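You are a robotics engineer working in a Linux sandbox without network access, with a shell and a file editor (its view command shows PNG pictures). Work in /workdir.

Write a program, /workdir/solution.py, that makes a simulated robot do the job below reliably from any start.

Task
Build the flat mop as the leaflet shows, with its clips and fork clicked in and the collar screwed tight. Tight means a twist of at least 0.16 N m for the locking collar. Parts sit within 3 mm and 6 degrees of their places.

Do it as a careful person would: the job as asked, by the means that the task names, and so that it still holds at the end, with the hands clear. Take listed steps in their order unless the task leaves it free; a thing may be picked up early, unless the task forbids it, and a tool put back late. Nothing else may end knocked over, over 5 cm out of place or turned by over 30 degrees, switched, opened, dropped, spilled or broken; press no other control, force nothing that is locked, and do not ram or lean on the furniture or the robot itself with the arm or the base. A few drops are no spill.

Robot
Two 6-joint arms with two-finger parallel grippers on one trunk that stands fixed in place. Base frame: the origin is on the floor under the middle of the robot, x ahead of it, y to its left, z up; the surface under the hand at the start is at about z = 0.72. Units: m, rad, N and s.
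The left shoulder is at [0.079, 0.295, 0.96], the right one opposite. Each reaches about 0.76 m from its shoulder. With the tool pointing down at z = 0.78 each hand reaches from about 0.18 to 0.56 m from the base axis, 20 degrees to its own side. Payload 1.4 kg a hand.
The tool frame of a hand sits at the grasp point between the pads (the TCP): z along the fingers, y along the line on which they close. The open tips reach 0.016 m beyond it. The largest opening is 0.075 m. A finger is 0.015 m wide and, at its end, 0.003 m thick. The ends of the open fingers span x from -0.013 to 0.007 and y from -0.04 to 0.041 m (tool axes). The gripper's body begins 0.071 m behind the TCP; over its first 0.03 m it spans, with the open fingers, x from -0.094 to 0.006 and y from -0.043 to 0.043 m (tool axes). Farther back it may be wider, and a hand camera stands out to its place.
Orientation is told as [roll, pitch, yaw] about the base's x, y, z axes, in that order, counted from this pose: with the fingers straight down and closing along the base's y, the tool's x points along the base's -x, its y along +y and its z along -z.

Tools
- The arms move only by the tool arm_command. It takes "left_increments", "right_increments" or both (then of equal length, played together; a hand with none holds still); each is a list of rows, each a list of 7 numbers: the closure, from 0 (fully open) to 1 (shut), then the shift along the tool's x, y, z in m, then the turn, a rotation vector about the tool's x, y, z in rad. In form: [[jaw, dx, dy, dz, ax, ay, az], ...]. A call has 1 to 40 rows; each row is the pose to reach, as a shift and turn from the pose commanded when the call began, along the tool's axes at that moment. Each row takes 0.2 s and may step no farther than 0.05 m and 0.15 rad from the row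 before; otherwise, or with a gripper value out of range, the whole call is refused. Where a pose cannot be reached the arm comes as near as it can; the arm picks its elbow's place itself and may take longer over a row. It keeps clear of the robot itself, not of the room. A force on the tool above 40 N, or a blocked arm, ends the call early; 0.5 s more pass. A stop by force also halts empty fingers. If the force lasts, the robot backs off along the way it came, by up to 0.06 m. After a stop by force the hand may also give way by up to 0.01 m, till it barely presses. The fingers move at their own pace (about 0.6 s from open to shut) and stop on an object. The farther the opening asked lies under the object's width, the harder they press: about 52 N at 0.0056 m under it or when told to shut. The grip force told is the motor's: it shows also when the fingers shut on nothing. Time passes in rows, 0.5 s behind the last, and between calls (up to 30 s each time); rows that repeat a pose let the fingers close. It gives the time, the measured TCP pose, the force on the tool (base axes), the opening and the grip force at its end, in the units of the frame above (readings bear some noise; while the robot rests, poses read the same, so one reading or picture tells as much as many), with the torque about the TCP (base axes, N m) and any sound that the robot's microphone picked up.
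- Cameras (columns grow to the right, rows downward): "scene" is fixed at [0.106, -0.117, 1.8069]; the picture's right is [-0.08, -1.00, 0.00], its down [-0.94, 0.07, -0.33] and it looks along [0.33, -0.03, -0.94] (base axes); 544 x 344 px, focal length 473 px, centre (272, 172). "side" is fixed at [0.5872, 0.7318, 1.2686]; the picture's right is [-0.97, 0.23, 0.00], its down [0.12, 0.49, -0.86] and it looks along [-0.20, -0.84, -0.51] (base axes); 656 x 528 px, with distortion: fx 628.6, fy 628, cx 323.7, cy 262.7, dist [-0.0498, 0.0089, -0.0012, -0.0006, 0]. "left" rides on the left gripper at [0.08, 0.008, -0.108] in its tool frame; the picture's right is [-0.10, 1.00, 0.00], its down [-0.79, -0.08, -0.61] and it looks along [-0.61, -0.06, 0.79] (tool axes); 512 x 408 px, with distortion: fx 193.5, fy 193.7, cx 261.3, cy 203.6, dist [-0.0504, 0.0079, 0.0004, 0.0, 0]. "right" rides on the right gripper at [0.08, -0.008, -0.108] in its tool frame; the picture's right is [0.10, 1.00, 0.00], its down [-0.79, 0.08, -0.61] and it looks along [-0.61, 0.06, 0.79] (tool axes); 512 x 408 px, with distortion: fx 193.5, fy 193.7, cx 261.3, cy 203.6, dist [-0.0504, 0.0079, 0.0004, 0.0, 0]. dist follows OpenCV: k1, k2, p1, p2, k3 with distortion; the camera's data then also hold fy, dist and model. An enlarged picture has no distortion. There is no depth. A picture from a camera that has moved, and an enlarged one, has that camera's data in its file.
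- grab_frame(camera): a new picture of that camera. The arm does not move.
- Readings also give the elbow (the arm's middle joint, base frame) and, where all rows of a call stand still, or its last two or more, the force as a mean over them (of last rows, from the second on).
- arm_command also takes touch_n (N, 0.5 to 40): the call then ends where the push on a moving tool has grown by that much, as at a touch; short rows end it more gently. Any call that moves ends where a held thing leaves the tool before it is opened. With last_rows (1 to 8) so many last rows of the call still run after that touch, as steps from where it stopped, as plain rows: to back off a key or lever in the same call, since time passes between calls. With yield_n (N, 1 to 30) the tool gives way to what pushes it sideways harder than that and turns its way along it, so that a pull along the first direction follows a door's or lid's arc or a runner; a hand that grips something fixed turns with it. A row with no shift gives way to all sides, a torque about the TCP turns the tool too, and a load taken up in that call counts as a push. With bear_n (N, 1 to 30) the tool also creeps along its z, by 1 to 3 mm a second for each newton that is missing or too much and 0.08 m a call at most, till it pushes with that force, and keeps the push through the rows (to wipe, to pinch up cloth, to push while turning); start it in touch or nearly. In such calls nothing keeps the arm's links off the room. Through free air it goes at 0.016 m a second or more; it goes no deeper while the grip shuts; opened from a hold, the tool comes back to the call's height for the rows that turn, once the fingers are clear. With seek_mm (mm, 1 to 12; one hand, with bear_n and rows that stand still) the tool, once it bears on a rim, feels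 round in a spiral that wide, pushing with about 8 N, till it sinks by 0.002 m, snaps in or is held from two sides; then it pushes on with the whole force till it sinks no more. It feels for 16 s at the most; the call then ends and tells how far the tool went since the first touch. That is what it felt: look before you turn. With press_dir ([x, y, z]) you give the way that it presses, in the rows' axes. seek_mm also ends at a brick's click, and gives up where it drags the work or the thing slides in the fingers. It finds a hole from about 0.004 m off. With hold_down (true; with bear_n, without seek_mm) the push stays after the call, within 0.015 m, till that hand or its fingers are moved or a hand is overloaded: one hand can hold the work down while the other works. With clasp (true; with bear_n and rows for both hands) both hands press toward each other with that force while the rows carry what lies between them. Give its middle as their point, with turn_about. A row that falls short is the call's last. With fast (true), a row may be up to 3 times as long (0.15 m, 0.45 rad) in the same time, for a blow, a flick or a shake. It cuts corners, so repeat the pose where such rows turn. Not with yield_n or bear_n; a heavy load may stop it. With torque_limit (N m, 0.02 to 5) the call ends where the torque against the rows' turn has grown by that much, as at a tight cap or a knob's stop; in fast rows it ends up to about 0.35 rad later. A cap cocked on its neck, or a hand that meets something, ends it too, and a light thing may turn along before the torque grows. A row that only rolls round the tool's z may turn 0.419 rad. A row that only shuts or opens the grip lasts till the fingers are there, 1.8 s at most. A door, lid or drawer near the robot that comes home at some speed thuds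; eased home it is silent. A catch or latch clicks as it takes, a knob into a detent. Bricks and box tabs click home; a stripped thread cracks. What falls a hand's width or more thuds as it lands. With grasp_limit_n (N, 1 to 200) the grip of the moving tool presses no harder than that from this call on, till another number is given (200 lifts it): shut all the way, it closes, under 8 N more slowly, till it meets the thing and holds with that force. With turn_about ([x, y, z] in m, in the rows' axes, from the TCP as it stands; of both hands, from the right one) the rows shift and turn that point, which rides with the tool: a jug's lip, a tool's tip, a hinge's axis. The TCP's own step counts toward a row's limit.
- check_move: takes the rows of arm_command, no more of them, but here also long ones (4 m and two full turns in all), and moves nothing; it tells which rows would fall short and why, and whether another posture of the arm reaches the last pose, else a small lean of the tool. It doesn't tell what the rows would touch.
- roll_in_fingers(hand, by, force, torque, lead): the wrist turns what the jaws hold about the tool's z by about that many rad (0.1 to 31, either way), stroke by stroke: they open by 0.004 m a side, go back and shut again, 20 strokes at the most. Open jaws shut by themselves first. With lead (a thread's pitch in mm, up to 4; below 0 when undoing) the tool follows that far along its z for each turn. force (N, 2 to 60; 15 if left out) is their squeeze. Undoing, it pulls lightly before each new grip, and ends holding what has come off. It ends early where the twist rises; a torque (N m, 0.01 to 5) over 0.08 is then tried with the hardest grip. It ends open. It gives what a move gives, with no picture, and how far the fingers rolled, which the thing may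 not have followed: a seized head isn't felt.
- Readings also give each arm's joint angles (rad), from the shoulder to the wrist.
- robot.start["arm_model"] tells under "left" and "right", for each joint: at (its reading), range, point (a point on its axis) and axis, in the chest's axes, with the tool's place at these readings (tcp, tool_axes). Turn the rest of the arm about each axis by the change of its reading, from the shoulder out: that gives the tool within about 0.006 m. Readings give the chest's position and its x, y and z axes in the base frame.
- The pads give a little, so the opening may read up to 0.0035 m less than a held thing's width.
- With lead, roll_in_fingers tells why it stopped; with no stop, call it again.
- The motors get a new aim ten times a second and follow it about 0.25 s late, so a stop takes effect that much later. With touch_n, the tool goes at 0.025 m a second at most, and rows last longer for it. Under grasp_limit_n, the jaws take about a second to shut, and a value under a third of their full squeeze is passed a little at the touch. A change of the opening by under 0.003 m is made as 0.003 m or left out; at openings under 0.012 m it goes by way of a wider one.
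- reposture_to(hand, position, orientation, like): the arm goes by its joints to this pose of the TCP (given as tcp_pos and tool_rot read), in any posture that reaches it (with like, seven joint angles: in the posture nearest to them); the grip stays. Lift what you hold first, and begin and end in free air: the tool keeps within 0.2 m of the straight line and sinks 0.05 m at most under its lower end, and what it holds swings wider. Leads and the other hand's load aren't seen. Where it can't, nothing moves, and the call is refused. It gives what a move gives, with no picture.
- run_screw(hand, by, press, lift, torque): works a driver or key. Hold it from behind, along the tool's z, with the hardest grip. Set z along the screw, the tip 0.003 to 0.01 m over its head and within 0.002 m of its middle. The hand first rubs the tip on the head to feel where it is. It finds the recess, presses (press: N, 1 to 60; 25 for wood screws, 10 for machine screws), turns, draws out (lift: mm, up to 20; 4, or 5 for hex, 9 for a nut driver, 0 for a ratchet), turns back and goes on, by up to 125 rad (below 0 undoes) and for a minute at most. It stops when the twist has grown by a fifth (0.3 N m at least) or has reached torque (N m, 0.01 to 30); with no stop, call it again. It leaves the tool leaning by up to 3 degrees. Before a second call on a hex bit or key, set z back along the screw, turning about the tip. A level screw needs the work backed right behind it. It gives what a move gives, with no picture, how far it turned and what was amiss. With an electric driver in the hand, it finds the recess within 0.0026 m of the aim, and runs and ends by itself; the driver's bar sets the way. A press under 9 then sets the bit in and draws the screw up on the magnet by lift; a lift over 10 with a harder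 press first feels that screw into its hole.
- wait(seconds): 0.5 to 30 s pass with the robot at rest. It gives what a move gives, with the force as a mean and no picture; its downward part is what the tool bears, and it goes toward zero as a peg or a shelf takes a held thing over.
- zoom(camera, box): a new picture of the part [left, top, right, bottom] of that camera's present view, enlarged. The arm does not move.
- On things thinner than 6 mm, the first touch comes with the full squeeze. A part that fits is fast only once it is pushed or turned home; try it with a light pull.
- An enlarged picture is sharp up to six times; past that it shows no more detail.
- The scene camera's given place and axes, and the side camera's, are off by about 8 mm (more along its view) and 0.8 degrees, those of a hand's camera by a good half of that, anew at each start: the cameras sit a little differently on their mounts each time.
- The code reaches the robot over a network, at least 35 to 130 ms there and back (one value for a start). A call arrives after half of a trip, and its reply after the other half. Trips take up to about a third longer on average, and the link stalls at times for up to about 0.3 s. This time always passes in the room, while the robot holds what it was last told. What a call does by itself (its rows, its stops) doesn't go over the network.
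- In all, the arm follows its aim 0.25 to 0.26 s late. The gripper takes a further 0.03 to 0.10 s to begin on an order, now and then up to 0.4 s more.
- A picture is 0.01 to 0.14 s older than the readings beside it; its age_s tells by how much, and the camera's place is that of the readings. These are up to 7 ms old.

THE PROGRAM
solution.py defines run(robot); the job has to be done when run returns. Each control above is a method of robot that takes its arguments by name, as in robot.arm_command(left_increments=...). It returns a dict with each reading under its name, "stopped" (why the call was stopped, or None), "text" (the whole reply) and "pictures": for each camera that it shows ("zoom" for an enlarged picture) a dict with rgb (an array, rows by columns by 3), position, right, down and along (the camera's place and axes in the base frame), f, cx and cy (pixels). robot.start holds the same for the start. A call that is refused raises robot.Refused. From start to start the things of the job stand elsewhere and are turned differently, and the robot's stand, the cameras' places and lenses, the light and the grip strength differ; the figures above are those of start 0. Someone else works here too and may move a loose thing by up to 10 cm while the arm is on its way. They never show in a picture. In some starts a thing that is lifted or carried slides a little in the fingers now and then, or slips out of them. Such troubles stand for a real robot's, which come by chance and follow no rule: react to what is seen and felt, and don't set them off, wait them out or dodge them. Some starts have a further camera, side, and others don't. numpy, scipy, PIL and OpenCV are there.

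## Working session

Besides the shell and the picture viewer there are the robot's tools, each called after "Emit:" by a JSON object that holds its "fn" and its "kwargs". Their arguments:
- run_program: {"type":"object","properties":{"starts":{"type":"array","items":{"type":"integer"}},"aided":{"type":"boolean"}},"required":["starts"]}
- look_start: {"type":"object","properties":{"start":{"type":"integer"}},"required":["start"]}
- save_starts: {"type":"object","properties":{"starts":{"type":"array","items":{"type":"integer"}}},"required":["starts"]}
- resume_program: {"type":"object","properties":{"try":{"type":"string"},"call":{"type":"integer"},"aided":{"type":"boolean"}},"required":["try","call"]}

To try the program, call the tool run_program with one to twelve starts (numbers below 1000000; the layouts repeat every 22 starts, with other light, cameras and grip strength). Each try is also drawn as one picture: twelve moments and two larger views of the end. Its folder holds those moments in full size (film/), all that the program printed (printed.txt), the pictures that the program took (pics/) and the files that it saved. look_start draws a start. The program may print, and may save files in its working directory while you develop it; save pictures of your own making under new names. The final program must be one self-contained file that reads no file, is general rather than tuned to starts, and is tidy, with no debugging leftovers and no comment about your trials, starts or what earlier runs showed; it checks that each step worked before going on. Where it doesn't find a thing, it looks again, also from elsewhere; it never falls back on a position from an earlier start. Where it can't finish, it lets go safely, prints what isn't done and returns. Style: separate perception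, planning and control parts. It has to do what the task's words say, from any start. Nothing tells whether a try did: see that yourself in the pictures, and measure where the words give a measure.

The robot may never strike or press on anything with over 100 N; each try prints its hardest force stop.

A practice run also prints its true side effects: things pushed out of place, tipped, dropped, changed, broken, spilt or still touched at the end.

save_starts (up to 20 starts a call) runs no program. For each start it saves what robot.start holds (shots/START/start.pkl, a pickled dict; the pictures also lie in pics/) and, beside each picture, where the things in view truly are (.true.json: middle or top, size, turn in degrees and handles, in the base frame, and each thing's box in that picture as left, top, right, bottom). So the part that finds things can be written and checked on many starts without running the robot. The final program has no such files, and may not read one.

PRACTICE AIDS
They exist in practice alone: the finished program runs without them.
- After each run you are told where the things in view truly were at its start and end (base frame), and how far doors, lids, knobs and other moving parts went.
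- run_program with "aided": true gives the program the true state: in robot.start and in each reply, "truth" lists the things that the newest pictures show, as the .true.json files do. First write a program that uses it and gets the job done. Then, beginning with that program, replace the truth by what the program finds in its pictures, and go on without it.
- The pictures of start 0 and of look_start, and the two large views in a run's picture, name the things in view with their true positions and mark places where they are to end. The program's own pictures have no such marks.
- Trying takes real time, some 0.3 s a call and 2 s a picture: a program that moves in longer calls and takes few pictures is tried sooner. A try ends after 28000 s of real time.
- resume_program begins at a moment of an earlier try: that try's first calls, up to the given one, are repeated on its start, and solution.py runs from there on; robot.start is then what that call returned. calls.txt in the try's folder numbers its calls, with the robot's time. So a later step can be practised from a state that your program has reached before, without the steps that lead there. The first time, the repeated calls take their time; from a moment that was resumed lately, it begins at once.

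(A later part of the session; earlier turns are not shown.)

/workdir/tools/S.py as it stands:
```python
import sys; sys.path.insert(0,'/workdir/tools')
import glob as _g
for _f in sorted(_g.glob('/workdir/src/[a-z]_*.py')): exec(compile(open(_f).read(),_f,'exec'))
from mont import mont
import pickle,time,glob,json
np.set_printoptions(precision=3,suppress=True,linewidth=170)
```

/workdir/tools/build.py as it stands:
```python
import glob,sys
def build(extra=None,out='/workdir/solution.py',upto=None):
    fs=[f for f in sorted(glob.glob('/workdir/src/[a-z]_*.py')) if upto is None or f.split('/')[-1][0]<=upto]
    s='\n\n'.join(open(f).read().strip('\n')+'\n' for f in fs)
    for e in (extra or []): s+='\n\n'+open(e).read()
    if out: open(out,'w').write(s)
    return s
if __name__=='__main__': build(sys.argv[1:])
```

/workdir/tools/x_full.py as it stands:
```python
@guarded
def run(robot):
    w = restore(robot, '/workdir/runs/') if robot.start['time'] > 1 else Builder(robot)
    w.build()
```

```bash
cd /workdir; cat src/k_screw.py src/l_main.py
```

```text
# =============================================================================
# Control: screwing the collar tight
# =============================================================================

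SCREW_PRESS, TWIST_RISING, TWIST_AIM, MOST_TURNS = 5.0, 0.09, 0.225, 6


class Screwing:
    """Strokes of one hand round the tube. The first is made in the air, to learn what the aims must lead by.

    The torque read during the free strokes is the joints' friction; what comes on top of it is the collar's twist.
    """

    def __init__(self, worker):
        self.worker, self.world = worker, worker.world
        self.collar = COLLAR_SEAT @ shift(5 * MM * Z)
        hand, self.orbit = plan_orbit(self.world, self.world.plate @ self.collar)
        self.arm, self.leads, self.friction = worker.arms[hand], [], []
        self.approach = None

    def sight(self):
        """The tool's poses along the stroke, after a look at the plate."""
        self.world.calibration.loosen_plate(2 * MM)
        return sight_plate(self.worker.cameras, self.world, self.arm.hand, 0.01) @ self.collar @ self.orbit

    def rehearse(self):
        arm, tools = self.arm, self.world.plate @ self.collar @ self.orbit
        self.worker.park(other_hand(arm.hand))
        arm.open_to(COLLAR_WIDTH + FINGER_GAP + 8 * MM)
        self.worker.go(arm.hand, tools[0] @ shift(-0.04 * Z))
        tools = self.sight()
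        arm.slide(tools[0], 0.006)
        self.approach = Approach(arm, tools[0], tools[1, :3, 3] - tools[0, :3, 3])
        self.approach.settle(tools[0], 1 * MM)
        self.leads = [self.approach.leads[-1]]
        for tool in tools[1:]:
            aim = arm.posture(tool) + np.mean(self.leads[-2:], axis=0)
            arm.play([forward(arm.hand, aim)] * 3)
            self.leads.append(aim - arm.posture())
        sight_plate(self.worker.cameras, self.world, arm.hand, 0.01)
        self.turn_back(tools)

    def turn_back(self, tools):
        self.arm.follow([self.arm.posture(tool) for tool in (*tools[::-4], tools[0])])

    def stroke(self):
        """Grips the collar, turns it as far as the hand can and lets it go; gives the last twist felt."""
        arm, tools = self.arm, self.sight()
        self.approach.settle(tools[0], 0.8 * MM)
        centre, marks = apply(tools[0], PADS), np.arange(len(tools))
        aims = np.array([q + lead + give(arm.hand, q, centre, -SCREW_PRESS * Z)
                         for q, lead in zip(map(arm.posture, tools), self.leads)])
        friction = np.convolve(np.pad(np.mean(self.friction, axis=0), 2, "edge"), np.ones(5) / 5, "valid") if self.friction else None
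        arm.heard, torques, twists, at = [], [], [0.0], 0.0
        try:
            arm.open_to(0)
            if abs(arm.width + 1.5 * MM - COLLAR_WIDTH) > 3 * MM:
                raise Trouble("the fingers missed the collar")
            arm.follow([aims[0]], 0.3)
            while at < marks[-1] - 0.01 and np.mean(twists[-3:]) < TWIST_AIM and not arm.heard:
                at = min(at + (1 / 3 if max(twists[-2:]) > TWIST_RISING or at < 0.9 else 1), marks[-1])
                arm.play([forward(arm.hand, [np.interp(at, marks, column) for column in aims.T])] * 4)
                lever = np.cross(arm.tool[:3, 3] - centre, arm.read("wrist_force"))
                torques.append((at, arm.read("torque")[2] + lever[2]))
                twists.append(0.0 if friction is None else torques[-1][1] - np.interp(at, marks, friction))
                _turned(self, at, torques[-1][1], twists[-1], centre)
            if arm.heard and not arm.clicked():
                arm.relax()
                self.worker.bear(arm, PADS, (8, 14, 18))
        finally:
            arm.relax()
            arm.open_to(COLLAR_WIDTH + FINGER_GAP)
        if max(np.convolve(twists, np.ones(3) / 3)) < TWIST_RISING:
            self.friction.append(np.interp(marks, *np.transpose(torques)))
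        self.turn_back(tools[:int(at) + 1])
        return max(np.mean(twists[-3:]), TWIST_AIM * bool(arm.heard))

    def run(self):
        """Turns the collar till it is tight."""
        self.rehearse()
        try:
            for _ in range(int(MOST_TURNS * 60 / (len(self.orbit) - 1)) + 1):
                if self.stroke() >= TWIST_AIM:
                    return
            raise Trouble("the collar does not get tight")
        finally:
            self.arm.slide(self.arm.tool @ shift(-0.045 * Z), 0.006)
def note(*a): pass
# =============================================================================
# Control: the whole job
# =============================================================================

MOST_TROUBLES = 10


class Builder(Fitter):
    """Works through the leaflet's steps, and takes up again what went wrong."""

    def __init__(self, robot):
        super().__init__(robot)
        self.awake = self.tight = self.done = False

    def missing(self):
        """The kinds of the parts that should lie loose."""
        kinds = [step.kind for step in STEPS[len(self.world.built):]]
        if self.load:
            kinds.remove(self.load.kind)
        return kinds

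    @staticmethod
    def purpose(step, kind, T):
        """The step, if a part that lies so is to be taken for it. A socket that has fallen is first stood up."""
        return step if kind is step.kind and (kind is not SOCKET or T[2, 2] > 0.9) else None

    def choose(self, step):
        """The visit that takes the next part for a step, or else one that is in its way; and that part."""
        world = self.world
        things = sorted((thing for thing in world.loose if thing.kind is step.kind), key=lambda thing: -thing.score)
        if not things:
            raise Trouble(f"no {step.kind.name} is in sight")
        for closely, thing in itertools.product((False, True), things):
            if closely:
                self.examine(thing)
            with suppress(Trouble):
                return plan_pick(world, self.purpose(step, thing.kind, thing.pose), thing), thing
        other = plan_clearing(world, self.purpose(step, things[0].kind, things[0].pose), things[0])
        return plan_pick(world, None, other), other

    def bring(self, step):
        """Brings a part to its seat, with as many new grips as that needs."""
        for _ in range(12):
            if self.load is None and not self.pick(*self.choose(step)):
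                continue
            visit = plan_place(self.world, self.purpose(step, self.load.kind, self.load.lay), self.load)
            if visit.station.seat is not None:
                checkpoint(self, "holding")
                self.insert(step, visit)
                return self.secure(visit.hand)
            self.put_down(visit)
        raise Trouble(f"the {step.kind.name} does not get to its seat")

    def proceed(self):
        """Does the next thing that is due."""
        if not self.awake:
            self.wake()
            self.awake = True
            self.survey(self.missing())
        elif self.last and not self.last.secured:
            self.secure()
        elif len(self.world.built) < len(STEPS):
            checkpoint(self, f"step {len(self.world.built)}")
            self.bring(STEPS[len(self.world.built)])
        elif not self.tight:
            checkpoint(self, "screw")
            Screwing(self).run()
            self.tight = True
        else:
            self.review()
            self.park(*HANDS)
            self.done = True

    def review(self):
        """Makes sure by sight that the collar has gone down its thread."""
        off = self.inspect(STEP_OF[COLLAR], COLLAR_SEAT)
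        if off is None or off[2, 3] > 3.5 * MM:
            self.tight = False
            raise Trouble("the collar is not down")

    def recover(self):
        """Looks at everything anew; a part that gives trouble twice is put down, to be taken afresh."""
        if not self.holds():
            self.load = None
        if not self.awake:
            return
        self.survey(self.missing(), None)
        if self.last and self.last.step.kind is SOCKET:
            self.last.secured = False
        if self.load:
            self.load.troubles += 1
            if self.load.troubles > 1 and self.load.kind is not TUBE:
                self.put_down(plan_place(self.world, None, self.load))

    def build(self):
        troubles, troubled = [], False
        while not self.done:
            try:
                if troubled:
                    self.recover()
                troubled = False
                self.proceed()
            except Trouble as trouble:
                print(f"Trouble: {trouble}.")
                note("TROUBLE", trouble)
                checkpoint(self, "trouble")
                troubled = True
                troubles.append(len(self.world.built))
                if troubles.count(troubles[-1]) >= MOST_TROUBLES:
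                    return self.give_up()

    def give_up(self):
        """Puts down what a hand holds, parks the arms and tells what is not done."""
        if self.holds():
            with suppress(Trouble):
                self.put_down(plan_place(self.world, None, self.load))
        for hand in HANDS:
            with suppress(Trouble):
                self.park(hand)
        left = [f"fit the {step.kind.name}" for step in STEPS[len(self.world.built):]]
        print("Not done:", ", ".join(left + ["tighten the collar"]))


def run(robot):
    Builder(robot).build()
```

```bash
cd /workdir; ls; ls tools; cat tools/lg.sh tools/tr.sh tools/mk.sh; ls -d runs/* tries/* 2>/dev/null | tail -12; tools/tr.sh 033
```

```text
exp.py
pics
runs
shots
solution.py
src
src_bak_025
src_bak_030
src_bak_031
start0
tools
view
D.py
S.py
build.py
dims.py
ed.py
kin.py
lab.py
lay.py
lg.sh
mk.sh
mont.py
p1.py
p2.py
pl.sh
pm.py
py
reach.py
s1.py
s2.py
s3.py
s4.py
s5.py
s6.py
show.py
tr.sh
x_collect.py
x_debug.py
x_e1.py
x_exp.py
x_full.py
x_pin.py
#!/bin/bash
# log lines of run $1 from call $2 to $3 (pattern to drop: $4)
awk -v a=$2 -v b=$3 '{n=$1; gsub(/\[/,"",n); if ($1 ~ /^\[/) c=n+0; if (c>=a && c<=b) print}' /workdir/runs/$1/log.txt | sed "s,head pan.*1.042.,,; s,. stops so far: [0-9]*. the hardest at [0-9]* N,," | grep -v "${4:-settle\|cmd .*| $\|CHECKPOINT\|PRINT}" | sed 's/ [0-9]*s\]/]/; s/  */ /g; s/\[ /[/g; s/ \]/]/g' | cut -c1-${5:-175}
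#!/bin/bash
# troubles per run
for d in /workdir/runs/$1_*; do echo "== $(basename $d) $(grep -c 'CHECKPOINT step' $d/log.txt) steps; $(tail -1 $d/log.txt)"; grep "TROUBLE\|Error" $d/log.txt | sed 's/ [0-9]*s\] TROUBLE/]/' | cut -c1-130 | awk '{k=$0; sub(/^\[[0-9]*\] /,"",k); if (k!=p) printf "%s%s", (NR>1?"\n":""), $0; else printf " +"; p=k} END {print ""}' | head -${2:-8}; done
#!/bin/bash
# tools/mk.sh [checkpoint]  -> debug build
cd /workdir
cat > tools/x_full.py <<F
@guarded
def run(robot):
    w = restore(robot, '/workdir/runs/$1') if robot.start['time'] > 1 else Builder(robot)
    ${2:-w.build()}
F
python tools/build.py tools/x_debug.py tools/x_full.py
cd /tmp && python -c "
import sys; sys.path.insert(0,'/workdir'); import solution"
runs/031_start11
runs/031_start12
runs/031_start13
runs/031_start14
runs/031_start9
runs/032_start10
runs/033_start22
runs/033_start23
runs/033_start24
runs/033_start25
runs/033_start26
runs/033_start27
== 033_start22 9 steps; [887 61s] END

== 033_start23 11 steps; [1020 154s] END
[130] the clip is not where it was
[380] the left arm stopped in row 1 (left hand): the force on the tool passed its limit at 40 N (the readings are from after the s
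[417] the socket is not where it was
== 033_start24 11 steps; [992 112s] END
[193] the clip has slid too far in the fingers
[302] the socket is not where it was
== 033_start25 9 steps; [815 63s] END

== 033_start26 16 steps; [1999 209s] END
[510] the pin does not go in + + + + + + + + +
== 033_start27 10 steps; [1052 75s] END
```

```bash
cd /workdir; tools/lg.sh 033_start23 300 420 | head -90
```

```text
[301] slid? 0.580 0.597 [0.59 -0.02 1.22] -0.365
[301] load 0.63 0.88 n64 [0.86 -0. 0.77 0. -0.04 -0.] err [-6.3 1.2 1.7] true [0.493, 0.007, 0.752] yaw -42.0 tilt 1
[302] plate 0.91 0.98 n253 err [-7.7 0.2 -0.4] true [0.397, 0.024, 0.729] yaw 4.0 tilt 0 yaw -176.4
[302] fused [0.03 -0.03 0.11] [-0.14 0.09 0.03] of [-0.1 0.33 0.31]
[302] line 2 [1.57 0.1 2.45] [0.06 0.34 0.]
[306] slid? 0.622 0.612 [1.04 -0. 0.46] -0.032
[306] load 0.68 0.86 n64 [0.91 0. 0.66 0.02 0. -0.01] err [-7.8 -0.1 0.4] true [0.493, 0.007, 0.75] yaw -42.0 tilt 1
[307] plate 0.93 0.98 n242 err [-7.7 0.3 -0.4] true [0.397, 0.024, 0.729] yaw 4.0 tilt 0 yaw -176.4
[307] fused [0.04 -0.06 0.17] [-0.19 0.14 0.07] of [-0.12 0.2 0.36]
[307] line 3 [-0.51 -0.09 -1.01] [0.23 0. 0.]
[308] IN clip entered 0.926 of 12.000 [-0.2 -0.7 -4.9]
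[309] nudged 1.132 [1. -0.2 -5.8]
[311] hop [1.4 0.]
[317] IN clip entered 0.805 of 12.000 [-0.7 -1.9 -5.6]
[318] nudged 0.781 [1.9 2.5 -4.]
[320] hop [-1.4 0.]
[322] IN clip entered 1.723 of 12.000 [1.4 0.6 -3.2]
[323] nudged 8.418 [3. 2.2 -1.4]
[323] LACK 0.582 [3. 2.2 -1.4]
[324] PRESS 9 [485.03 7.32 746.34] [-1.8 -1.5 -9.] []
[325] cmd right 6 {} F [-0.1 -0.3 13.7] T [0. 0.03 0.] w 26.3 | heard: snap
[325] PRESS 14 [484.59 7.96 743.6] [0.1 0.3 -13.7] ['snap']
[329] plate 0.81 0.99 n254 err [-8.2 1.1 1.1] true [0.397, 0.024, 0.729] yaw 4.0 tilt 0 yaw -176.3
[329] fused [0.02 0.03 -0.13] [0.13 0.01 0.01] of [0.06 -0.02 -0.98]
[330] SEATED clip [-0.06 0.24 0.16 -0.38 0.21 0.01] 0.470 err [-7.9 1.3 -0.5] true [0.493, 0.007, 0.74] yaw -42.0 tilt 1
[330] plan l-10,l-11,l-37,l52 cost 5.862 at [0.57 0.17 0.75] spare 35
[336] thing 0.87 0.91 n158 fork err [-7.8 2.2 0.5] true [0.578, 0.166, 0.736] yaw 140.0 tilt 90 yaw 139.8
[338] pick miss [-1.09 -0.48 1.83]
[339] pick miss [-1.54 0.35 -1.77]
[340] pick miss [0.5 0.31 -1.18]
[343] slid? 0.722 0.742 [-1.26 -0.1 0.4] -0.488
[343] load 0.81 0.82 n122 [-1.12 -0.07 0.23 -0.15 -0.06 0.05] err [-8.7 1.5 0.5] true [0.576, 0.167, 0.756] yaw 140.0 tilt 90
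[343] plan l-11,l-37,l52 cost 5.739 at [0.43 0.15 0.75] spare 98
[345] slid? 0.780 0.777 [-1.36 -0.1 0.49] -0.414
[345] load 0.86 0.84 n121 [-1.2 -0.06 0.3 -0.1 -0.18 0.04] err [-9.9 -0.1 0.1] true [0.429, 0.151, 0.739] yaw -180.0 tilt 90
[348] down [-2.1 0.13 -0.79] [1.6 -2.1 -1.7]
[352] thing 0.93 0.85 n158 fork err [-10.2 0.5 0.1] true [0.433, 0.15, 0.736] yaw -179.0 tilt 90 yaw 0.3
[352] plan l-40,l48 cost 3.022 at [0.42 0.16 0.74] spare 167
[357] thing 0.88 0.91 n157 fork err [-10.2 0.9 -0.6] true [0.433, 0.15, 0.736] yaw -179.0 tilt 90 yaw 0.2
[361] pick miss [-0.04 0.2 0.32]
[362] pick miss [-0.45 0.02 -0.67]
[363] pick miss [-0.9 -0.68 0.89]
[366] slid? 0.838 0.874 [0.02 -0.08 0.15] 0.624
[366] load 0.85 0.97 n118 [0.09 -0.03 0.01 0.05 0.38 -0.19] err [-9.8 1.7 -0.5] true [0.431, 0.15, 0.763] yaw -179.0 tilt 90
[366] plan l48 cost 2.420 at [0.39 0.03 0.76] spare 205
[370] slid? 0.791 0.794 [-0.83 -0.17 0.79] 1.891
[370] load 0.95 0.72 n118 [-0.83 -0.17 0.53 0.21 0.8 -0.01] err [-9.9 -1.8 0.6] true [0.395, 0.025, 0.761] yaw 4.0 tilt 2
[371] plate 0.83 0.91 n235 err [-10.1 -0.5 0.3] true [0.397, 0.024, 0.729] yaw 4.0 tilt 0 yaw -176.7
[371] fused [-0.07 0.01 -0.03] [0.13 -0.02 0.08] of [0.69 0.52 -0.17]
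[371] line 0 [-2.47 -0.57 -2.55] [0.45 -1.8 -0.01]
[374] slid? 0.772 0.794 [-0.78 -0.15 0.7] 1.915
[374] load 0.93 0.71 n118 [-0.74 -0.14 0.36 0.16 0.83 0.01] err [-10. -0.3 0.6] true [0.397, 0.025, 0.763] yaw 4.0 tilt 1
[375] plate 0.85 0.93 n229 err [-9.8 0.2 0.2] true [0.397, 0.024, 0.729] yaw 4.0 tilt 0 yaw -176.5
[375] fused [0.02 0.02 -0.02] [0.09 0.01 -0.01] of [0.47 0.25 -0.19]
[375] line 1 [-0.21 0.35 -0.53] [-0.02 -0.12 -0.15]
[376] IN fork entered 7.322 of 12.000 [0.7 -1.9 -3.9]
[376] LACK 1.678 [0.7 -1.9 -3.9]
[377] PRESS 9 [387.23 25.68 753.72] [1.6 -3.9 -14.7] []
[378] cmd left 6 {} F [-4.8 4. 20.9] T [0.43 -0.51 0.16] w 42.6 | heard: snap
[378] PRESS 14 [386.87 26.91 751.26] [4.8 -4. -20.9] ['snap']
[380] cmd left 1 {} F [-0.4 -0.6 0.8] T [0.04 -0.04 0.04] w 58.8 | stopped in row 1 (left hand): the force on the tool passed its limit at 40 N (the readings are from after th
[380] TROUBLE the left arm stopped in row 1 (left hand): the force on the tool passed its limit at 40 N (the readings are from after the stop); the commanded pose is now the m
[385] plate 0.56 0.78 n359 
[387] plate 0.76 0.89 n240 err [-9.2 1.3 1.3] true [0.397, 0.023, 0.729] yaw 4.0 tilt 0 yaw -176.5
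[387] fused [0.39 -0.49 -0.59] [-0.25 -0.14 0.09] of [0.46 -0.58 -1.11]
[395] search stand [0.74]
[395] search tube [0.24 0.13 0.12]
[395] search collar [0.64 0.3]
[395] search pin [0.66]
[395] search socket [0.44 0.4 0.38 0.23]
[403] search tube [0.24 0.22 0.16 0.15]
[403] search socket [0.44 0.4 0.38 0.24 0.23 0.15]
[411] search tube [0.25 0.18 0.14 0.07]
[411] search socket [0.49 0.44 0.4 0.38 0.24 0.23 0.15 0.15]
[411] found tube 0.650 [0.42 -0.32 0.83] err [-10. 1.1 0.5] true [0.426, -0.32, 0.834] yaw -110.0 tilt 0
[411] found collar 0.643 [0.55 -0.29 0.73] err [-10.4 -0. 0.7] true [0.562, -0.285, 0.733] yaw -62.0 tilt 0
[411] found pin 0.664 [0.45 -0.4 0.73] err [-15.2 -0. -0.1] true [0.461, -0.404, 0.728] yaw -160.0 tilt 0
[411] found socket 0.490 [0.5 -0.15 0.74] err [39.1 -57.2 -22.9] true [0.461, -0.096, 0.759] yaw -173.0 tilt 0
[411] found stand 0.745 [0.42 -0.32 0.75] err [-10.9 1. 0.5] true [0.426, -0.32, 0.745] yaw -110.0 tilt 0
[411] found leaflet 0.771 [0.79 -0.43 0.86] 
[411] wall -0.687
[413] plate 0.69 0.94 n235 err [-9.8 1.2 1.5] true [0.397, 0.023, 0.729] yaw 4.0 tilt 0 yaw -176.4
[413] fused [-0.1 -0.03 -0.11] [0.16 -0.18 -0.01] of [-0.07 -0.08 -1.23]
[414] SEATED fork [-0.19 0.14 -0.15 -0.16 -0.01 0.13] 0.832 err [-9.5 1.3 1.] true [0.397, 0.023, 0.751] yaw 4.0 tilt 0
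[417] thing 0.12 0.02 n170 socket err [30.1 -39.4 -22.] true [0.461, -0.096, 0.759] yaw -173.0 tilt 0 yaw 57.7
[417] TROUBLE the socket is not where it was
```

```bash
cd /workdir; tools/lg.sh 033_start27 380 470 | head -90; cat tools/x_debug.py
```

```text
[380] plate 0.80 0.85 n207 err [2.3 -0.3 0.2] true [0.412, -0.111, 0.729] yaw -168.0 tilt 0 yaw 11.7
[380] fused [0. 0.01 -0.01] [0.02 -0. -0.] of [-0.02 0.02 -0.14]
[381] SEATED socket [0.16 -0.59 0.56 0.05 -0.63 0.56] 0.718 err [2.3 -0.3 -0.6] true [0.412, -0.111, 0.783] yaw 14.0 tilt 0
[381] plan r26,r26 cost 4.369 at [0.59 -0.11 0.74] spare 33
[387] thing 0.98 0.94 n105 pin err [3.2 2.5 -1.1] true [0.614, -0.088, 0.728] yaw -143.0 tilt 0 yaw 36.2
[389] pick miss [-0.96 -1.72 -0.78]
[390] pick miss [0.7 0.62 -1.13]
[391] pick miss [-0.1 -0.21 0.8]
[394] slid? 0.736 0.724 [3.1 -0.01 -4.51] 1.049
[394] load 0.91 0.69 n70 [1.15 0.36 -1.19 0.28 0.15 0.07] err [3.1 2.9 0.3] true [0.611, -0.089, 0.748] yaw -144.0 tilt 1
[394] plan r26 cost 1.397 at [0.38 -0.12 0.78] spare 191
[398] slid? 0.742 0.734 [1.3 0.24 -1.51] 0.127
[398] load 0.90 0.70 n69 [0.85 0.32 -0.78 -0.13 -0.03 0.04] err [3.8 0.5 -2.1] true [0.341, -0.13, 0.758] yaw -167.0 tilt 3
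[399] plate 0.74 0.88 n170 err [1.8 -1.4 -1.2] true [0.412, -0.111, 0.729] yaw -168.0 tilt 0 yaw 11.5
[399] fused [0.15 0.08 0.22] [-0.03 -0.2 0.03] of [0.32 0.58 1.05]
[399] line 0 [-10.92 -2.56 -6.51] [2.26 -0.01 -0.64]
[405] slid? 0.650 0.696 [1.35 0.17 -1.67] 0.319
[405] load 0.82 0.65 n69 [0.81 0.3 -0.64 -0. -0.06 0.11] err [4.6 -0.4 -2.] true [0.349, -0.125, 0.764] yaw -168.0 tilt 1
[406] plate 0.72 0.92 n165 err [2.2 -1.3 -0.7] true [0.412, -0.111, 0.729] yaw -168.0 tilt 0 yaw 11.6
[406] fused [0.01 0.02 0.06] [0. -0.04 0.01] of [-0.03 0.34 0.61]
[406] line 1 [-1.61 -0.83 -0.21] [0.09 0.15 0.24]
[408] slid? 0.676 0.667 [0.92 0.28 -0.85] 0.022
[408] load 0.84 0.68 n70 [0.75 0.31 -0.55 0.03 -0.06 0.13] err [4.4 0. -1.7] true [0.35, -0.125, 0.764] yaw -168.0 tilt 1
[409] plate 0.65 0.93 n163 err [1.8 -1.4 -0.9] true [0.412, -0.111, 0.729] yaw -168.0 tilt 0 yaw 11.6
[409] fused [0.08 0.03 0.13] [0.04 -0.11 0.01] of [0.24 0.32 0.78]
[409] line 2 [-0.42 -0.3 -0.01] [0.13 0. -0.08]
[411] plate 0.72 0.92 n99 err [1.6 -1.1 -0.5] true [0.412, -0.111, 0.729] yaw -168.0 tilt 0 yaw 11.6
[411] fused [-0. -0.02 0.04] [0.12 0. 0.] of [0.02 -0.03 0.46]
[411] IN pin entered 7.815 of 7.000 [1.96 -0.4 0.2]
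[413] plate 0.67 0.94 n103 err [1.6 -1. -0.5] true [0.412, -0.111, 0.729] yaw -168.0 tilt 0 yaw 11.6
[413] fused [-0.07 0.01 -0.] [-0.27 0.02 -0.02] of [-0.1 0.01 0.45]
[413] IN pin entered 16.426 of 17.000 [0.9 0.43 0.1]
[415] plate 0.72 0.84 n95 err [1.9 -1.4 -0.3] true [0.412, -0.111, 0.729] yaw -168.0 tilt 0 yaw 11.5
[415] fused [-0.05 0.05 0.08] [-0.31 -0.05 -0.01] of [-0.09 0.08 0.33]
[415] IN pin entered 27.152 of 29.000 [0.65 0.68 0.4]
[417] plate 0.70 0.85 n104 err [2.1 -1.5 -0.8] true [0.412, -0.111, 0.729] yaw -168.0 tilt 0 yaw 11.5
[417] fused [-0.02 0.01 0.2] [-0.07 -0.1 0.] of [-0.05 0.01 0.8]
[417] IN pin entered 38.901 of 41.000 [2.55 -0.01 -0.5]
[418] LACK 6.696 [6. 1.1 -4.]
[419] cmd right 5 {} F [-4.3 -1.4 5.2] T [0.07 -0.09 0.03] w 15.1 | heard: pop
[419] LACK 5.253 [4.3 1.4 -5.2] ['pop']
[425] plate 0.71 0.93 n195 err [-1.1 -2.1 0.5] true [0.413, -0.111, 0.729] yaw -168.0 tilt 0 yaw 11.7
[425] fused [0.01 0. 0.19] [0. -0.21 0.] of [0.15 0.04 -0.4]
[426] SEATED pin [-12.24 0.05 -0.06 -20.83 -0.36 -0.06] 0.896 err [11.3 0.8 1.6] true [0.391, -0.116, 0.762] yaw -168.0 tilt 23
[432] plate 0.65 0.94 n150 err [0.5 -2.2 -0.6] true [0.413, -0.111, 0.729] yaw -168.0 tilt 0 yaw 11.5
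[432] fused [-0.07 0.01 0.05] [0.23 0.06 0.03] of [-0.54 0.06 0.49]
[435] pushed [-7.29 -2.88 -0.73] [3.1 0.5 -1.5]
[442] plate 0.57 0.85 n143 err [1.6 -1.7 -0.5] true [0.413, -0.11, 0.729] yaw -168.0 tilt 0 yaw 11.5
[442] fused [-0.05 -0.03 0.12] [-0.01 -0.01 -0.] of [-0.89 -0.92 0.46]
[451] plate 0.75 0.93 n189 err [-0.9 0.3 1.] true [0.413, -0.11, 0.729] yaw -168.0 tilt 0 yaw 11.9
[451] fused [0.16 -0.2 -0.15] [-0.09 -0.08 0.07] of [0.3 -0.49 -0.88]
[452] SEATED pin [-8.66 0.17 -1.11 6.41 -2.36 -0.38] 0.775 err [7.1 2. 0.6] true [0.395, -0.114, 0.763] yaw -169.0 tilt 6
[458] plate 0.66 0.90 n148 err [1.2 -2.5 -0.5] true [0.413, -0.11, 0.729] yaw -168.0 tilt 0 yaw 11.5
[458] fused [-0.1 0.07 0.11] [0.28 0.1 0.06] of [-0.73 0.96 0.43]
[461] pushed [-7.27 -3.12 0.07] [2.5 0.9 -1.1]
[468] plate 0.65 0.85 n146 err [1.4 -2. -0.1] true [0.415, -0.109, 0.729] yaw -168.0 tilt 0 yaw 11.3
[468] fused [-0.11 0.05 -0.01] [-0.01 0.12 0.08] of [-1.9 -0.28 0.09]
import pickle, time, os, sys, traceback, json
np.set_printoptions(precision=2, suppress=True, linewidth=200)
_LOG = open('log.txt', 'w'); _N = [0]; _W = [None]; _TRUTH = {}; _FITS = []
def note(*a):
    print('[%d %.0fs]' % (_N[0], time.process_time()), *[('%.3f' % x if isinstance(x, float) else x) for x in a], file=_LOG, flush=True)
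_call = Link.call
def _logged(self, name, **kw):
    _N[0] += 1
    r = _call(self, name, **kw)
    for t in r.get('truth', []):
        if 'size' in t: _TRUTH.setdefault(t['name'], []).append((_N[0], t))
    if name != 'zoom':
        h = 'left' if 'left_increments' in kw else 'right'
        opts = {k: v for k, v in kw.items() if 'increments' not in k}
        txt = r['text']; lines = [l for l in txt.split('\n') if 'out of reach' in l or not l.startswith(('left', 'right', 'time', 'chest', 'head', 'stops so'))]
        rows = kw.get(h + '_increments', [])
        if opts or r['stopped'] or len(rows) == 1 or lines:
            note('  cmd', h, len(rows), {k: (np.round(v, 2) if isinstance(v, list) else v) for k, v in opts.items()}, 'F', np.array(r[h + '_wrist_force']), 'T', np.array(r[h + '_torque']), 'w %.1f' % (r[h + '_gripper_width'] * 1000), '|', ' / '.join(lines)[:400])
    return r
Link.call = _logged
KN={'mop plate':PLATE,'cloth clip':CLIP,'swivel fork':FORK,'handle socket':SOCKET,'pivot pin':PIN,'handle tube':TUBE,'locking collar':COLLAR,'handle stand':STAND}
def _truth(kind, middle):
    name = [n for n, k in KN.items() if k is kind]
    ts = _TRUTH.get(name[0], []) if name else []
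    if not ts: return ''
    ts = [t for n, t in ts if n >= ts[-1][0] - (8 if kind is CLIP else 0)]
    t = min(ts[::-1], key=lambda t: np.linalg.norm(t['centre'] - middle))
    return 'err %s true %s yaw %s tilt %s' % (((middle - t['centre']) * 1000).round(1), t['centre'], t['yaw'], t['tilt'])
def _save(view, shape, T, txt, blockers=()):
    im = ((np.clip(view.image, 0, 255) / 255) ** 0.65 * 255).astype(np.uint8)
    e = visible_edges(shape, T, view, blockers)
    for p, w in zip(e.uv, e.weight): cv2.circle(im, (int(round(p[0])), int(round(p[1]))), 1, (0, 255, 0) if w == 1 else (255, 0, 255), -1)
    cv2.putText(im, txt, (4, 22), 0, 0.7, (255, 255, 0), 2)
    cv2.imwrite('fit_%03d_%s.jpg' % (_N[0], txt.split()[0]), im[..., ::-1])
def _plain(x):
    if isinstance(x, View): return dict(_view=cv2.imencode('.png', x.rgb)[1], camera=x.camera, f=x.f, centre=x.centre, chroma=x.table_chroma, blockers=_plain(x.blockers))
    if isinstance(x, Solid): return dict(_solid=x.corners.astype(np.float32), planes=x.planes.astype(np.float32))
    if isinstance(x, (list, tuple)): return [_plain(y) for y in x]
    return x
_vinit = View.__init__
def _vkeep(self, rgb, *a, **k): _vinit(self, rgb, *a, **k); self.rgb = rgb
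View.__init__ = _vkeep
def _record(tag, **k):
    os.makedirs('rec', exist_ok=True); pickle.dump({n: _plain(v) for n, v in k.items()}, open('rec/%03d_%s.pkl' % (_N[0], tag), 'wb'))
_fit = fit_edges
def fit_edges(shape, T, views, *a, **k):
    f = _fit(shape, T, views, *a, **k); _FITS.append((f, shape, views)); del _FITS[:-40]; return f
def _wrap(name, last=False):
    inner = globals()[name]
    def outer(*a, **k):
        del _FITS[:]
        res = None
        try:
            res = inner(*a, **k); return res
        finally:
            if _FITS:
                f, shape, views = _FITS[-1] if last else max(_FITS, key=lambda x: x[0].score)
                if name == 'sight_load':
                    _record('load', view=a[0], tool=a[1], kind=a[2].kind.name, pose=a[2].pose, gripped=a[2].gripped, width=a[2].width, blockers=a[3], result=res and res.pose, truth=_truth(a[2].kind, apply(a[1] @ a[2].pose, a[2].kind.middle)))
                    if res is not None: f = min((x[0] for x in _FITS), key=lambda f: np.abs(inv(a[1]) @ f.pose @ shift(-PADS) @ a[2].gripped - res.pose).max())
                if name == 'sight_thing':
                    _record('thing', view=views[0], kind=a[3].kind.name, pose=a[3].pose, result=f.pose, blockers=a[1].blockers(a[3]), truth=_truth(a[3].kind, apply(f.pose, a[3].kind.middle)))
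                    if res is not None: f = res
                txt = '%s %.2f %.2f n%d' % (name.split('_')[1], f.support, f.colour, f.count)
                _save(views[-1], shape, f.pose, txt)
                extra = ''
                if name == 'sight_thing': extra = a[3].kind.name + ' ' + _truth(a[3].kind, apply(f.pose, a[3].kind.middle)) + ' yaw %.1f' % np.degrees(heading(f.pose[:3, 0]))
                if name == 'sight_tube': extra = gap(a[1], f.pose)[3:] / DEG; _record('tube', view=a[0], foot=a[1], blockers=a[2])
                if name == 'fit_plate': extra = _truth(PLATE, apply(f.pose, PLATE.middle)) + ' yaw %.1f' % np.degrees(heading(f.pose[:3, 0]))
                if name == 'sight_load': extra = gap(a[1] @ shift(PADS), f.pose); extra = str(np.r_[extra[:3] @ a[1][:3, :3] * 1000, extra[3:] @ a[1][:3, :3] / DEG]) + ' ' + _truth(a[2].kind, apply(f.pose @ shift(-PADS) @ a[2].gripped, a[2].kind.middle))
                note(' ', txt, extra)
    globals()[name] = outer
_wrap('sight_thing'); _wrap('sight_tube'); _wrap('fit_plate'); _wrap('sight_load'); _wrap('find_plate'); _wrap('fit_fingertips')
_first = Transfer.first_visit
def _first_logged(self, *a, **k):
    v = _first(self, *a, **k)
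    note('plan', ','.join(u.hand[0] + '%d' % (np.degrees(np.arccos(-u.tool[2, 2].clip(-1, 1))) * np.sign(-u.tool[2, 0])) for u in self.chain), 'cost', float(self.total), 'at', v.tool[:3, 3], 'crooked' * (v.station.cost > 0), 'spare %.0f' % (1000 * self.spaces[0].calibration.posture(v.hand, v.tool)[1]))
    return v
Transfer.first_visit = _first_logged
_survey = Worker.survey
def _survey_logged(self, *a, **k):
    try: return _survey(self, *a, **k)
    finally:
        for t in self.world.loose + [self.world.stand, self.world.leaflet]:
            if t: note('  found', t.kind.name, t.score, t.middle, _truth(t.kind, t.middle))
        note('  wall', self.world.wall)
Worker.survey = _survey_logged
_KINDS = [PLATE, LEAFLET, STAND, CLIP, FORK, SOCKET, PIN, TUBE, COLLAR]
def checkpoint(w, tag):
    wd = w.world; th = lambda t: t and (_KINDS.index(t.kind), t.pose, t.score, t.out)
    seats = [s for st in STEPS for s in st.seats]
    d = dict(n=_N[0], state=wd.calibration.state, spread=wd.calibration.spread, built=[(_KINDS.index(k), [i for i, s in enumerate(seats) if s is T][0]) for k, T in wd.built],
             loose=[th(t) for t in wd.loose], stand=th(wd.stand), leaflet=th(wd.leaflet), bare=wd.bare, wall=wd.wall, mounts=w.cameras.mounts, chromas=w.cameras.chromas,
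             lenses={k: dict(v, rgb=np.zeros(v['rgb'].shape, bool)) for k, v in w.cameras.lenses.items()}, closure={h: a.closure for h, a in w.arms.items()}, aim={h: a.aim for h, a in w.arms.items()},
             load=w.load and (w.load.hand, _KINDS.index(w.load.kind), w.load.width, w.load.lay, w.load.pose, w.load.gripped), last=w.last and (STEPS.index(w.last.step), w.last.visit.hand, w.last.visit.grasp.tool, w.last.visit.grasp.width, w.last.clicked, w.last.secured))
    import gzip; pickle.dump(d, gzip.open('ck_%03d.pkl' % _N[0], 'wb')); note('CHECKPOINT', tag)
def restore(robot, path):
    import gzip; d = pickle.load(gzip.open(path)); robot.start['pictures'] = d['lenses']; w = globals().get('Builder', Fitter)(robot); wd = w.world; _N[0] = d['n']
    th = lambda t: t and Thing(_KINDS[t[0]], *t[1:], *([0.06 * Z] * (len(t) == 3 and _KINDS[t[0]] is TUBE))); seats = [s for st in STEPS for s in st.seats]
    wd.calibration.state, wd.calibration.spread = d['state'], d['spread']; wd.built = [(_KINDS[k], seats[i]) for k, i in d['built']]
    wd.loose = [th(t) for t in d['loose']]; wd.stand, wd.leaflet, wd.bare, wd.wall = th(d['stand']), th(d['leaflet']), d['bare'], d['wall']
    w.cameras.mounts, w.cameras.chromas = d['mounts'], d['chromas']
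    for h, a in w.arms.items(): a.closure = d['closure'][h]; a.aim = d.get('aim', {}).get(h, a.aim)
    l = d['load']
    if l: w.load = Load(l[0], _KINDS[l[1]], l[2], *([np.eye(4)] * (len(l) == 5)), *l[3:])
    l = d.get('last')
    if l and wd.built: w.last = Fitting(STEPS[l[0]], Visit(l[1], Station(None, None, wd.built[-1][1]), None, Grasp(l[2], l[3])), l[4], l[5])
    w.awake = True
    return w
def guarded(f):
    def run(robot):
        try: f(robot)
        except Exception as e:
            note(traceback.format_exc()[-1500:]); _print('ended:', repr(e)[:150])
        note('END')
    return run

def _seated(view, step, T, fit, others):
    _save(view, step.kind.shape, fit.pose, 'seated %.2f' % fit.score, others); _record('seated', view=view, kind=step.kind.name, T=T, result=fit.pose, blockers=others)
    note("SEATED", step.kind.name, gap(np.eye(4), inv(T) @ fit.pose) * np.r_[[1000] * 3, [1 / DEG] * 3], fit.score, _truth(step.kind, apply(T, step.kind.middle)))
def _turned(s, at, torque, twist, centre):
    d = {KN.get(t['name']): t for t in s.arm.link.readings.get('truth', [])}
    note('  t %.1f %.3f tw %.3f' % (at, torque, twist), 'F', s.arm.push, 'off', (apply(s.arm.tool, PADS) - centre) * 1000, ' '.join('%s %s' % (k.name[:2], d[k]['yaw']) for k in (COLLAR, SOCKET, FORK, PLATE) if k in d), d[COLLAR]['centre'][2] if COLLAR in d else '')
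_print = print
def print(*a, **k):
    if 'file' in k: return _print(*a, **k)
    note('PRINT', *a)
_search = search
def search(kind, views, *a, **k):
    r = _search(kind, views, *a, **k); note('  search', kind.name, np.array([t.score for t in r])); return r
_tiles = Cameras.tiles
def _tiles_logged(self, name, *a):
    v = _tiles(self, name, *a); _record('tiles', views=v, name=name); return v
Cameras.tiles = _tiles_logged
```

```bash
cd /workdir; cat tools/D.py | head -60; ls runs/033_start27/ | grep "fit_4[012]"; ls runs/033_start27/pics | grep "^4[012]" | head -30
```

```text
from S import *
import os
def load(run): return pickle.load(open(run+'/log.pkl','rb'))
RUNS=sorted(glob.glob('/workdir/runs/009_*')+glob.glob('/workdir/runs/010_*'))
G=lambda a,g=0.65:((np.asarray(a)/255.)**g*255).astype(np.uint8)
KN={'mop plate':PLATE,'cloth clip':CLIP,'swivel fork':FORK,'handle socket':SOCKET,'pivot pin':PIN,'handle tube':TUBE,'locking collar':COLLAR,'handle stand':STAND}
BY={k.name:k for k in KN.values()}
def campose(c): return pose(Rotation.from_matrix(np.c_[c['right'],c['down'],c['along']]).as_matrix(),c['position'])
def tpose(t):
    k=KN[t['name']]; R=rot(Z*t['yaw']*DEG)@(rot(X*np.pi/2) if t['tilt']>45 else np.eye(3)); return pose(R,t['centre']-R@k.middle)
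def things(log): return [(KN[t['name']],tpose(t)) for l in log if l['tag']=='things' for t in l['things'] if t['name'] in KN]
def tchroma(log,cam):
    c=[l for l in log if l['tag']=='wide' and l['cam']==cam][0]['pic']; v=View(c['rgb'],campose(c),c['f'],(c['cx']-.5,c['cy']-.5),(0,0))
    uv=v.project(disc(0.2,0.01)+[0.45,-0.1,0.72]); uv=uv[v.shows(uv)]; a,b=chroma(sample(v.image,uv)); return np.median(a),np.median(b)
def mkview(log,l,cam=None):
    c=l['pic']; h=l['cam']; bl=[s.moved(l['read'][h]) for s in finger_solids(l['width'][h])] if h in HANDS else []
    v=View(c['rgb'],campose(c),c['f'],(c['cx']-.5,c['cy']-.5),tchroma(log,h),bl); v.rgb=c['rgb']
    if cam is not None:
        D=cam@inv(v.camera); v.camera=cam; v.blockers=[s.moved(D) for s in v.blockers]
    return v
def overlay(v,shape,T,txt='',blockers=(),im=None,g=0.65):
    im=G(np.clip(v.image,0,255),g).copy() if im is None else im; e=visible_edges(shape,T,v,blockers)
    for p,w in zip(e.uv,e.weight): cv2.circle(im,(int(round(p[0])),int(round(p[1]))),1,(0,255,0) if w==1 else (255,0,255),-1)
    cv2.putText(im,txt,(4,24),0,0.8,(255,255,0),2); return im
def calibrated(r,log):
    pl=pickle.load(open('/tmp/plates.pkl','rb')); c=Calibration(); P=[T for k,T in things(log) if k is PLATE][0]; c.state[-3:]=P[0,3],P[1,3],heading(P[:3,0]); c.spread[-3:,-3:]=np.diag([4e-4,4e-4,.006])**2
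    for i,l in enumerate(log):
        if l['tag']=='plate':
            h=l['cam']; rd=l['read'][h]; c.update(h,rd,Fit(c.tool(h,rd)@inv(rd)@pl[r,i][0],pl[r,i][1],1,1,99))
    return c
def calview(log,l,c):
    h=l['cam']; return mkview(log,l,c.tool(h,l['read'][h])@inv(l['read'][h])@campose(l['pic'])) if h in HANDS else mkview(log,l)
def _rich(x):
    if isinstance(x,dict) and '_view' in x:
        rgb=cv2.imdecode(x['_view'],1); v=View(rgb,x['camera'],x['f'],x['centre'],x['chroma'],_rich(x['blockers'])); v.rgb=rgb; return v
    if isinstance(x,dict) and '_solid' in x: return Solid(x['_solid'].astype(float),x['planes'].astype(float))
    if isinstance(x,list): return [_rich(y) for y in x]
    return x
class Rec:
    def __init__(s,f):
        s.__dict__.update({k:_rich(v) for k,v in pickle.load(open(f,'rb')).items()}); s.file=f
        if isinstance(getattr(s,'kind',0),str): s.kind=BY[s.kind]
def recs(pat,kind=None):
    out=[]
    for f in sorted(glob.glob('/workdir/runs/'+pat)):
        if kind is None or pickle.load(open(f,'rb')).get('kind')==kind: out.append(Rec(f))
    return out
def big(v,shape,T,scale=2,g=0.55,txt=''):
    im=cv2.resize(G(v.rgb,g),None,fx=scale,fy=scale,interpolation=cv2.INTER_CUBIC); e=visible_edges(shape,T,v)
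    for p,w in zip((e.uv+.5)*scale-.5,e.weight): cv2.circle(im,(int(round(p[0])),int(round(p[1]))),1,(0,255,0) if w==1 else (0,0,255),-1)
    uv=v.project(apply(T,shape.corners))*scale; lo=np.maximum(uv.min(0)-25,0).astype(int); hi=(uv.max(0)+25).astype(int)
    im=im[lo[1]:hi[1],lo[0]:hi[0]].copy(); cv2.putText(im,txt,(4,18),0,0.55,(255,255,0),2); return im
def sheet(ims,cols,path='/workdir/view/a.png'):
    h=max(i.shape[0] for i in ims); w=max(i.shape[1] for i in ims); rows=-(-len(ims)//cols); S=np.zeros((h*rows,w*cols,3),np.uint8)
    for k,i in enumerate(ims): S[k//cols*h:k//cols*h+i.shape[0],k%cols*w:k%cols*w+i.shape[1]]=i
    cv2.imwrite(path,S[...,::-1])
_KINDS=[PLATE,LEAFLET,STAND,CLIP,FORK,SOCKET,PIN,TUBE,COLLAR]
def ckworld(path):
    import gzip; d=pickle.load(gzip.open('/workdir/runs/'+path)); c=Calibration(); w=World(c); c.state,c.spread=d['state'],d['spread']
    th=lambda t:t and Thing(_KINDS[t[0]],t[1],t[2]); seats=[s for st in STEPS for s in st.seats]
fit_405_load.jpg
fit_406_plate.jpg
fit_408_load.jpg
fit_409_plate.jpg
fit_411_plate.jpg
fit_413_plate.jpg
fit_415_plate.jpg
fit_417_plate.jpg
fit_425_plate.jpg
fit_426_seated.jpg
400_zoom.json
400_zoom.png
401_zoom.json
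401_zoom.png
405_zoom.json
405_zoom.png
406_zoom.json
406_zoom.png
414_zoom.json
414_zoom.png
415_zoom.json
415_zoom.png
418_zoom.json
418_zoom.png
419_zoom.json
419_zoom.png
426_zoom.json
426_zoom.png
427_zoom.json
427_zoom.png
```

```bash
cd /workdir; cat > /tmp/a.py <<'E'
import cv2,numpy as np
d='/workdir/runs/033_start27/'
ims=[cv2.imread(d+f) for f in ['fit_409_plate.jpg','fit_413_plate.jpg','fit_415_plate.jpg','fit_417_plate.jpg','fit_425_plate.jpg','fit_426_seated.jpg']]
ims=[cv2.resize(i,(640,510)) for i in ims]
cv2.imwrite('/workdir/view/a.png',np.vstack([np.hstack(ims[:3]),np.hstack(ims[3:])]))
E
python /tmp/a.py
```

```text
(no output)
```

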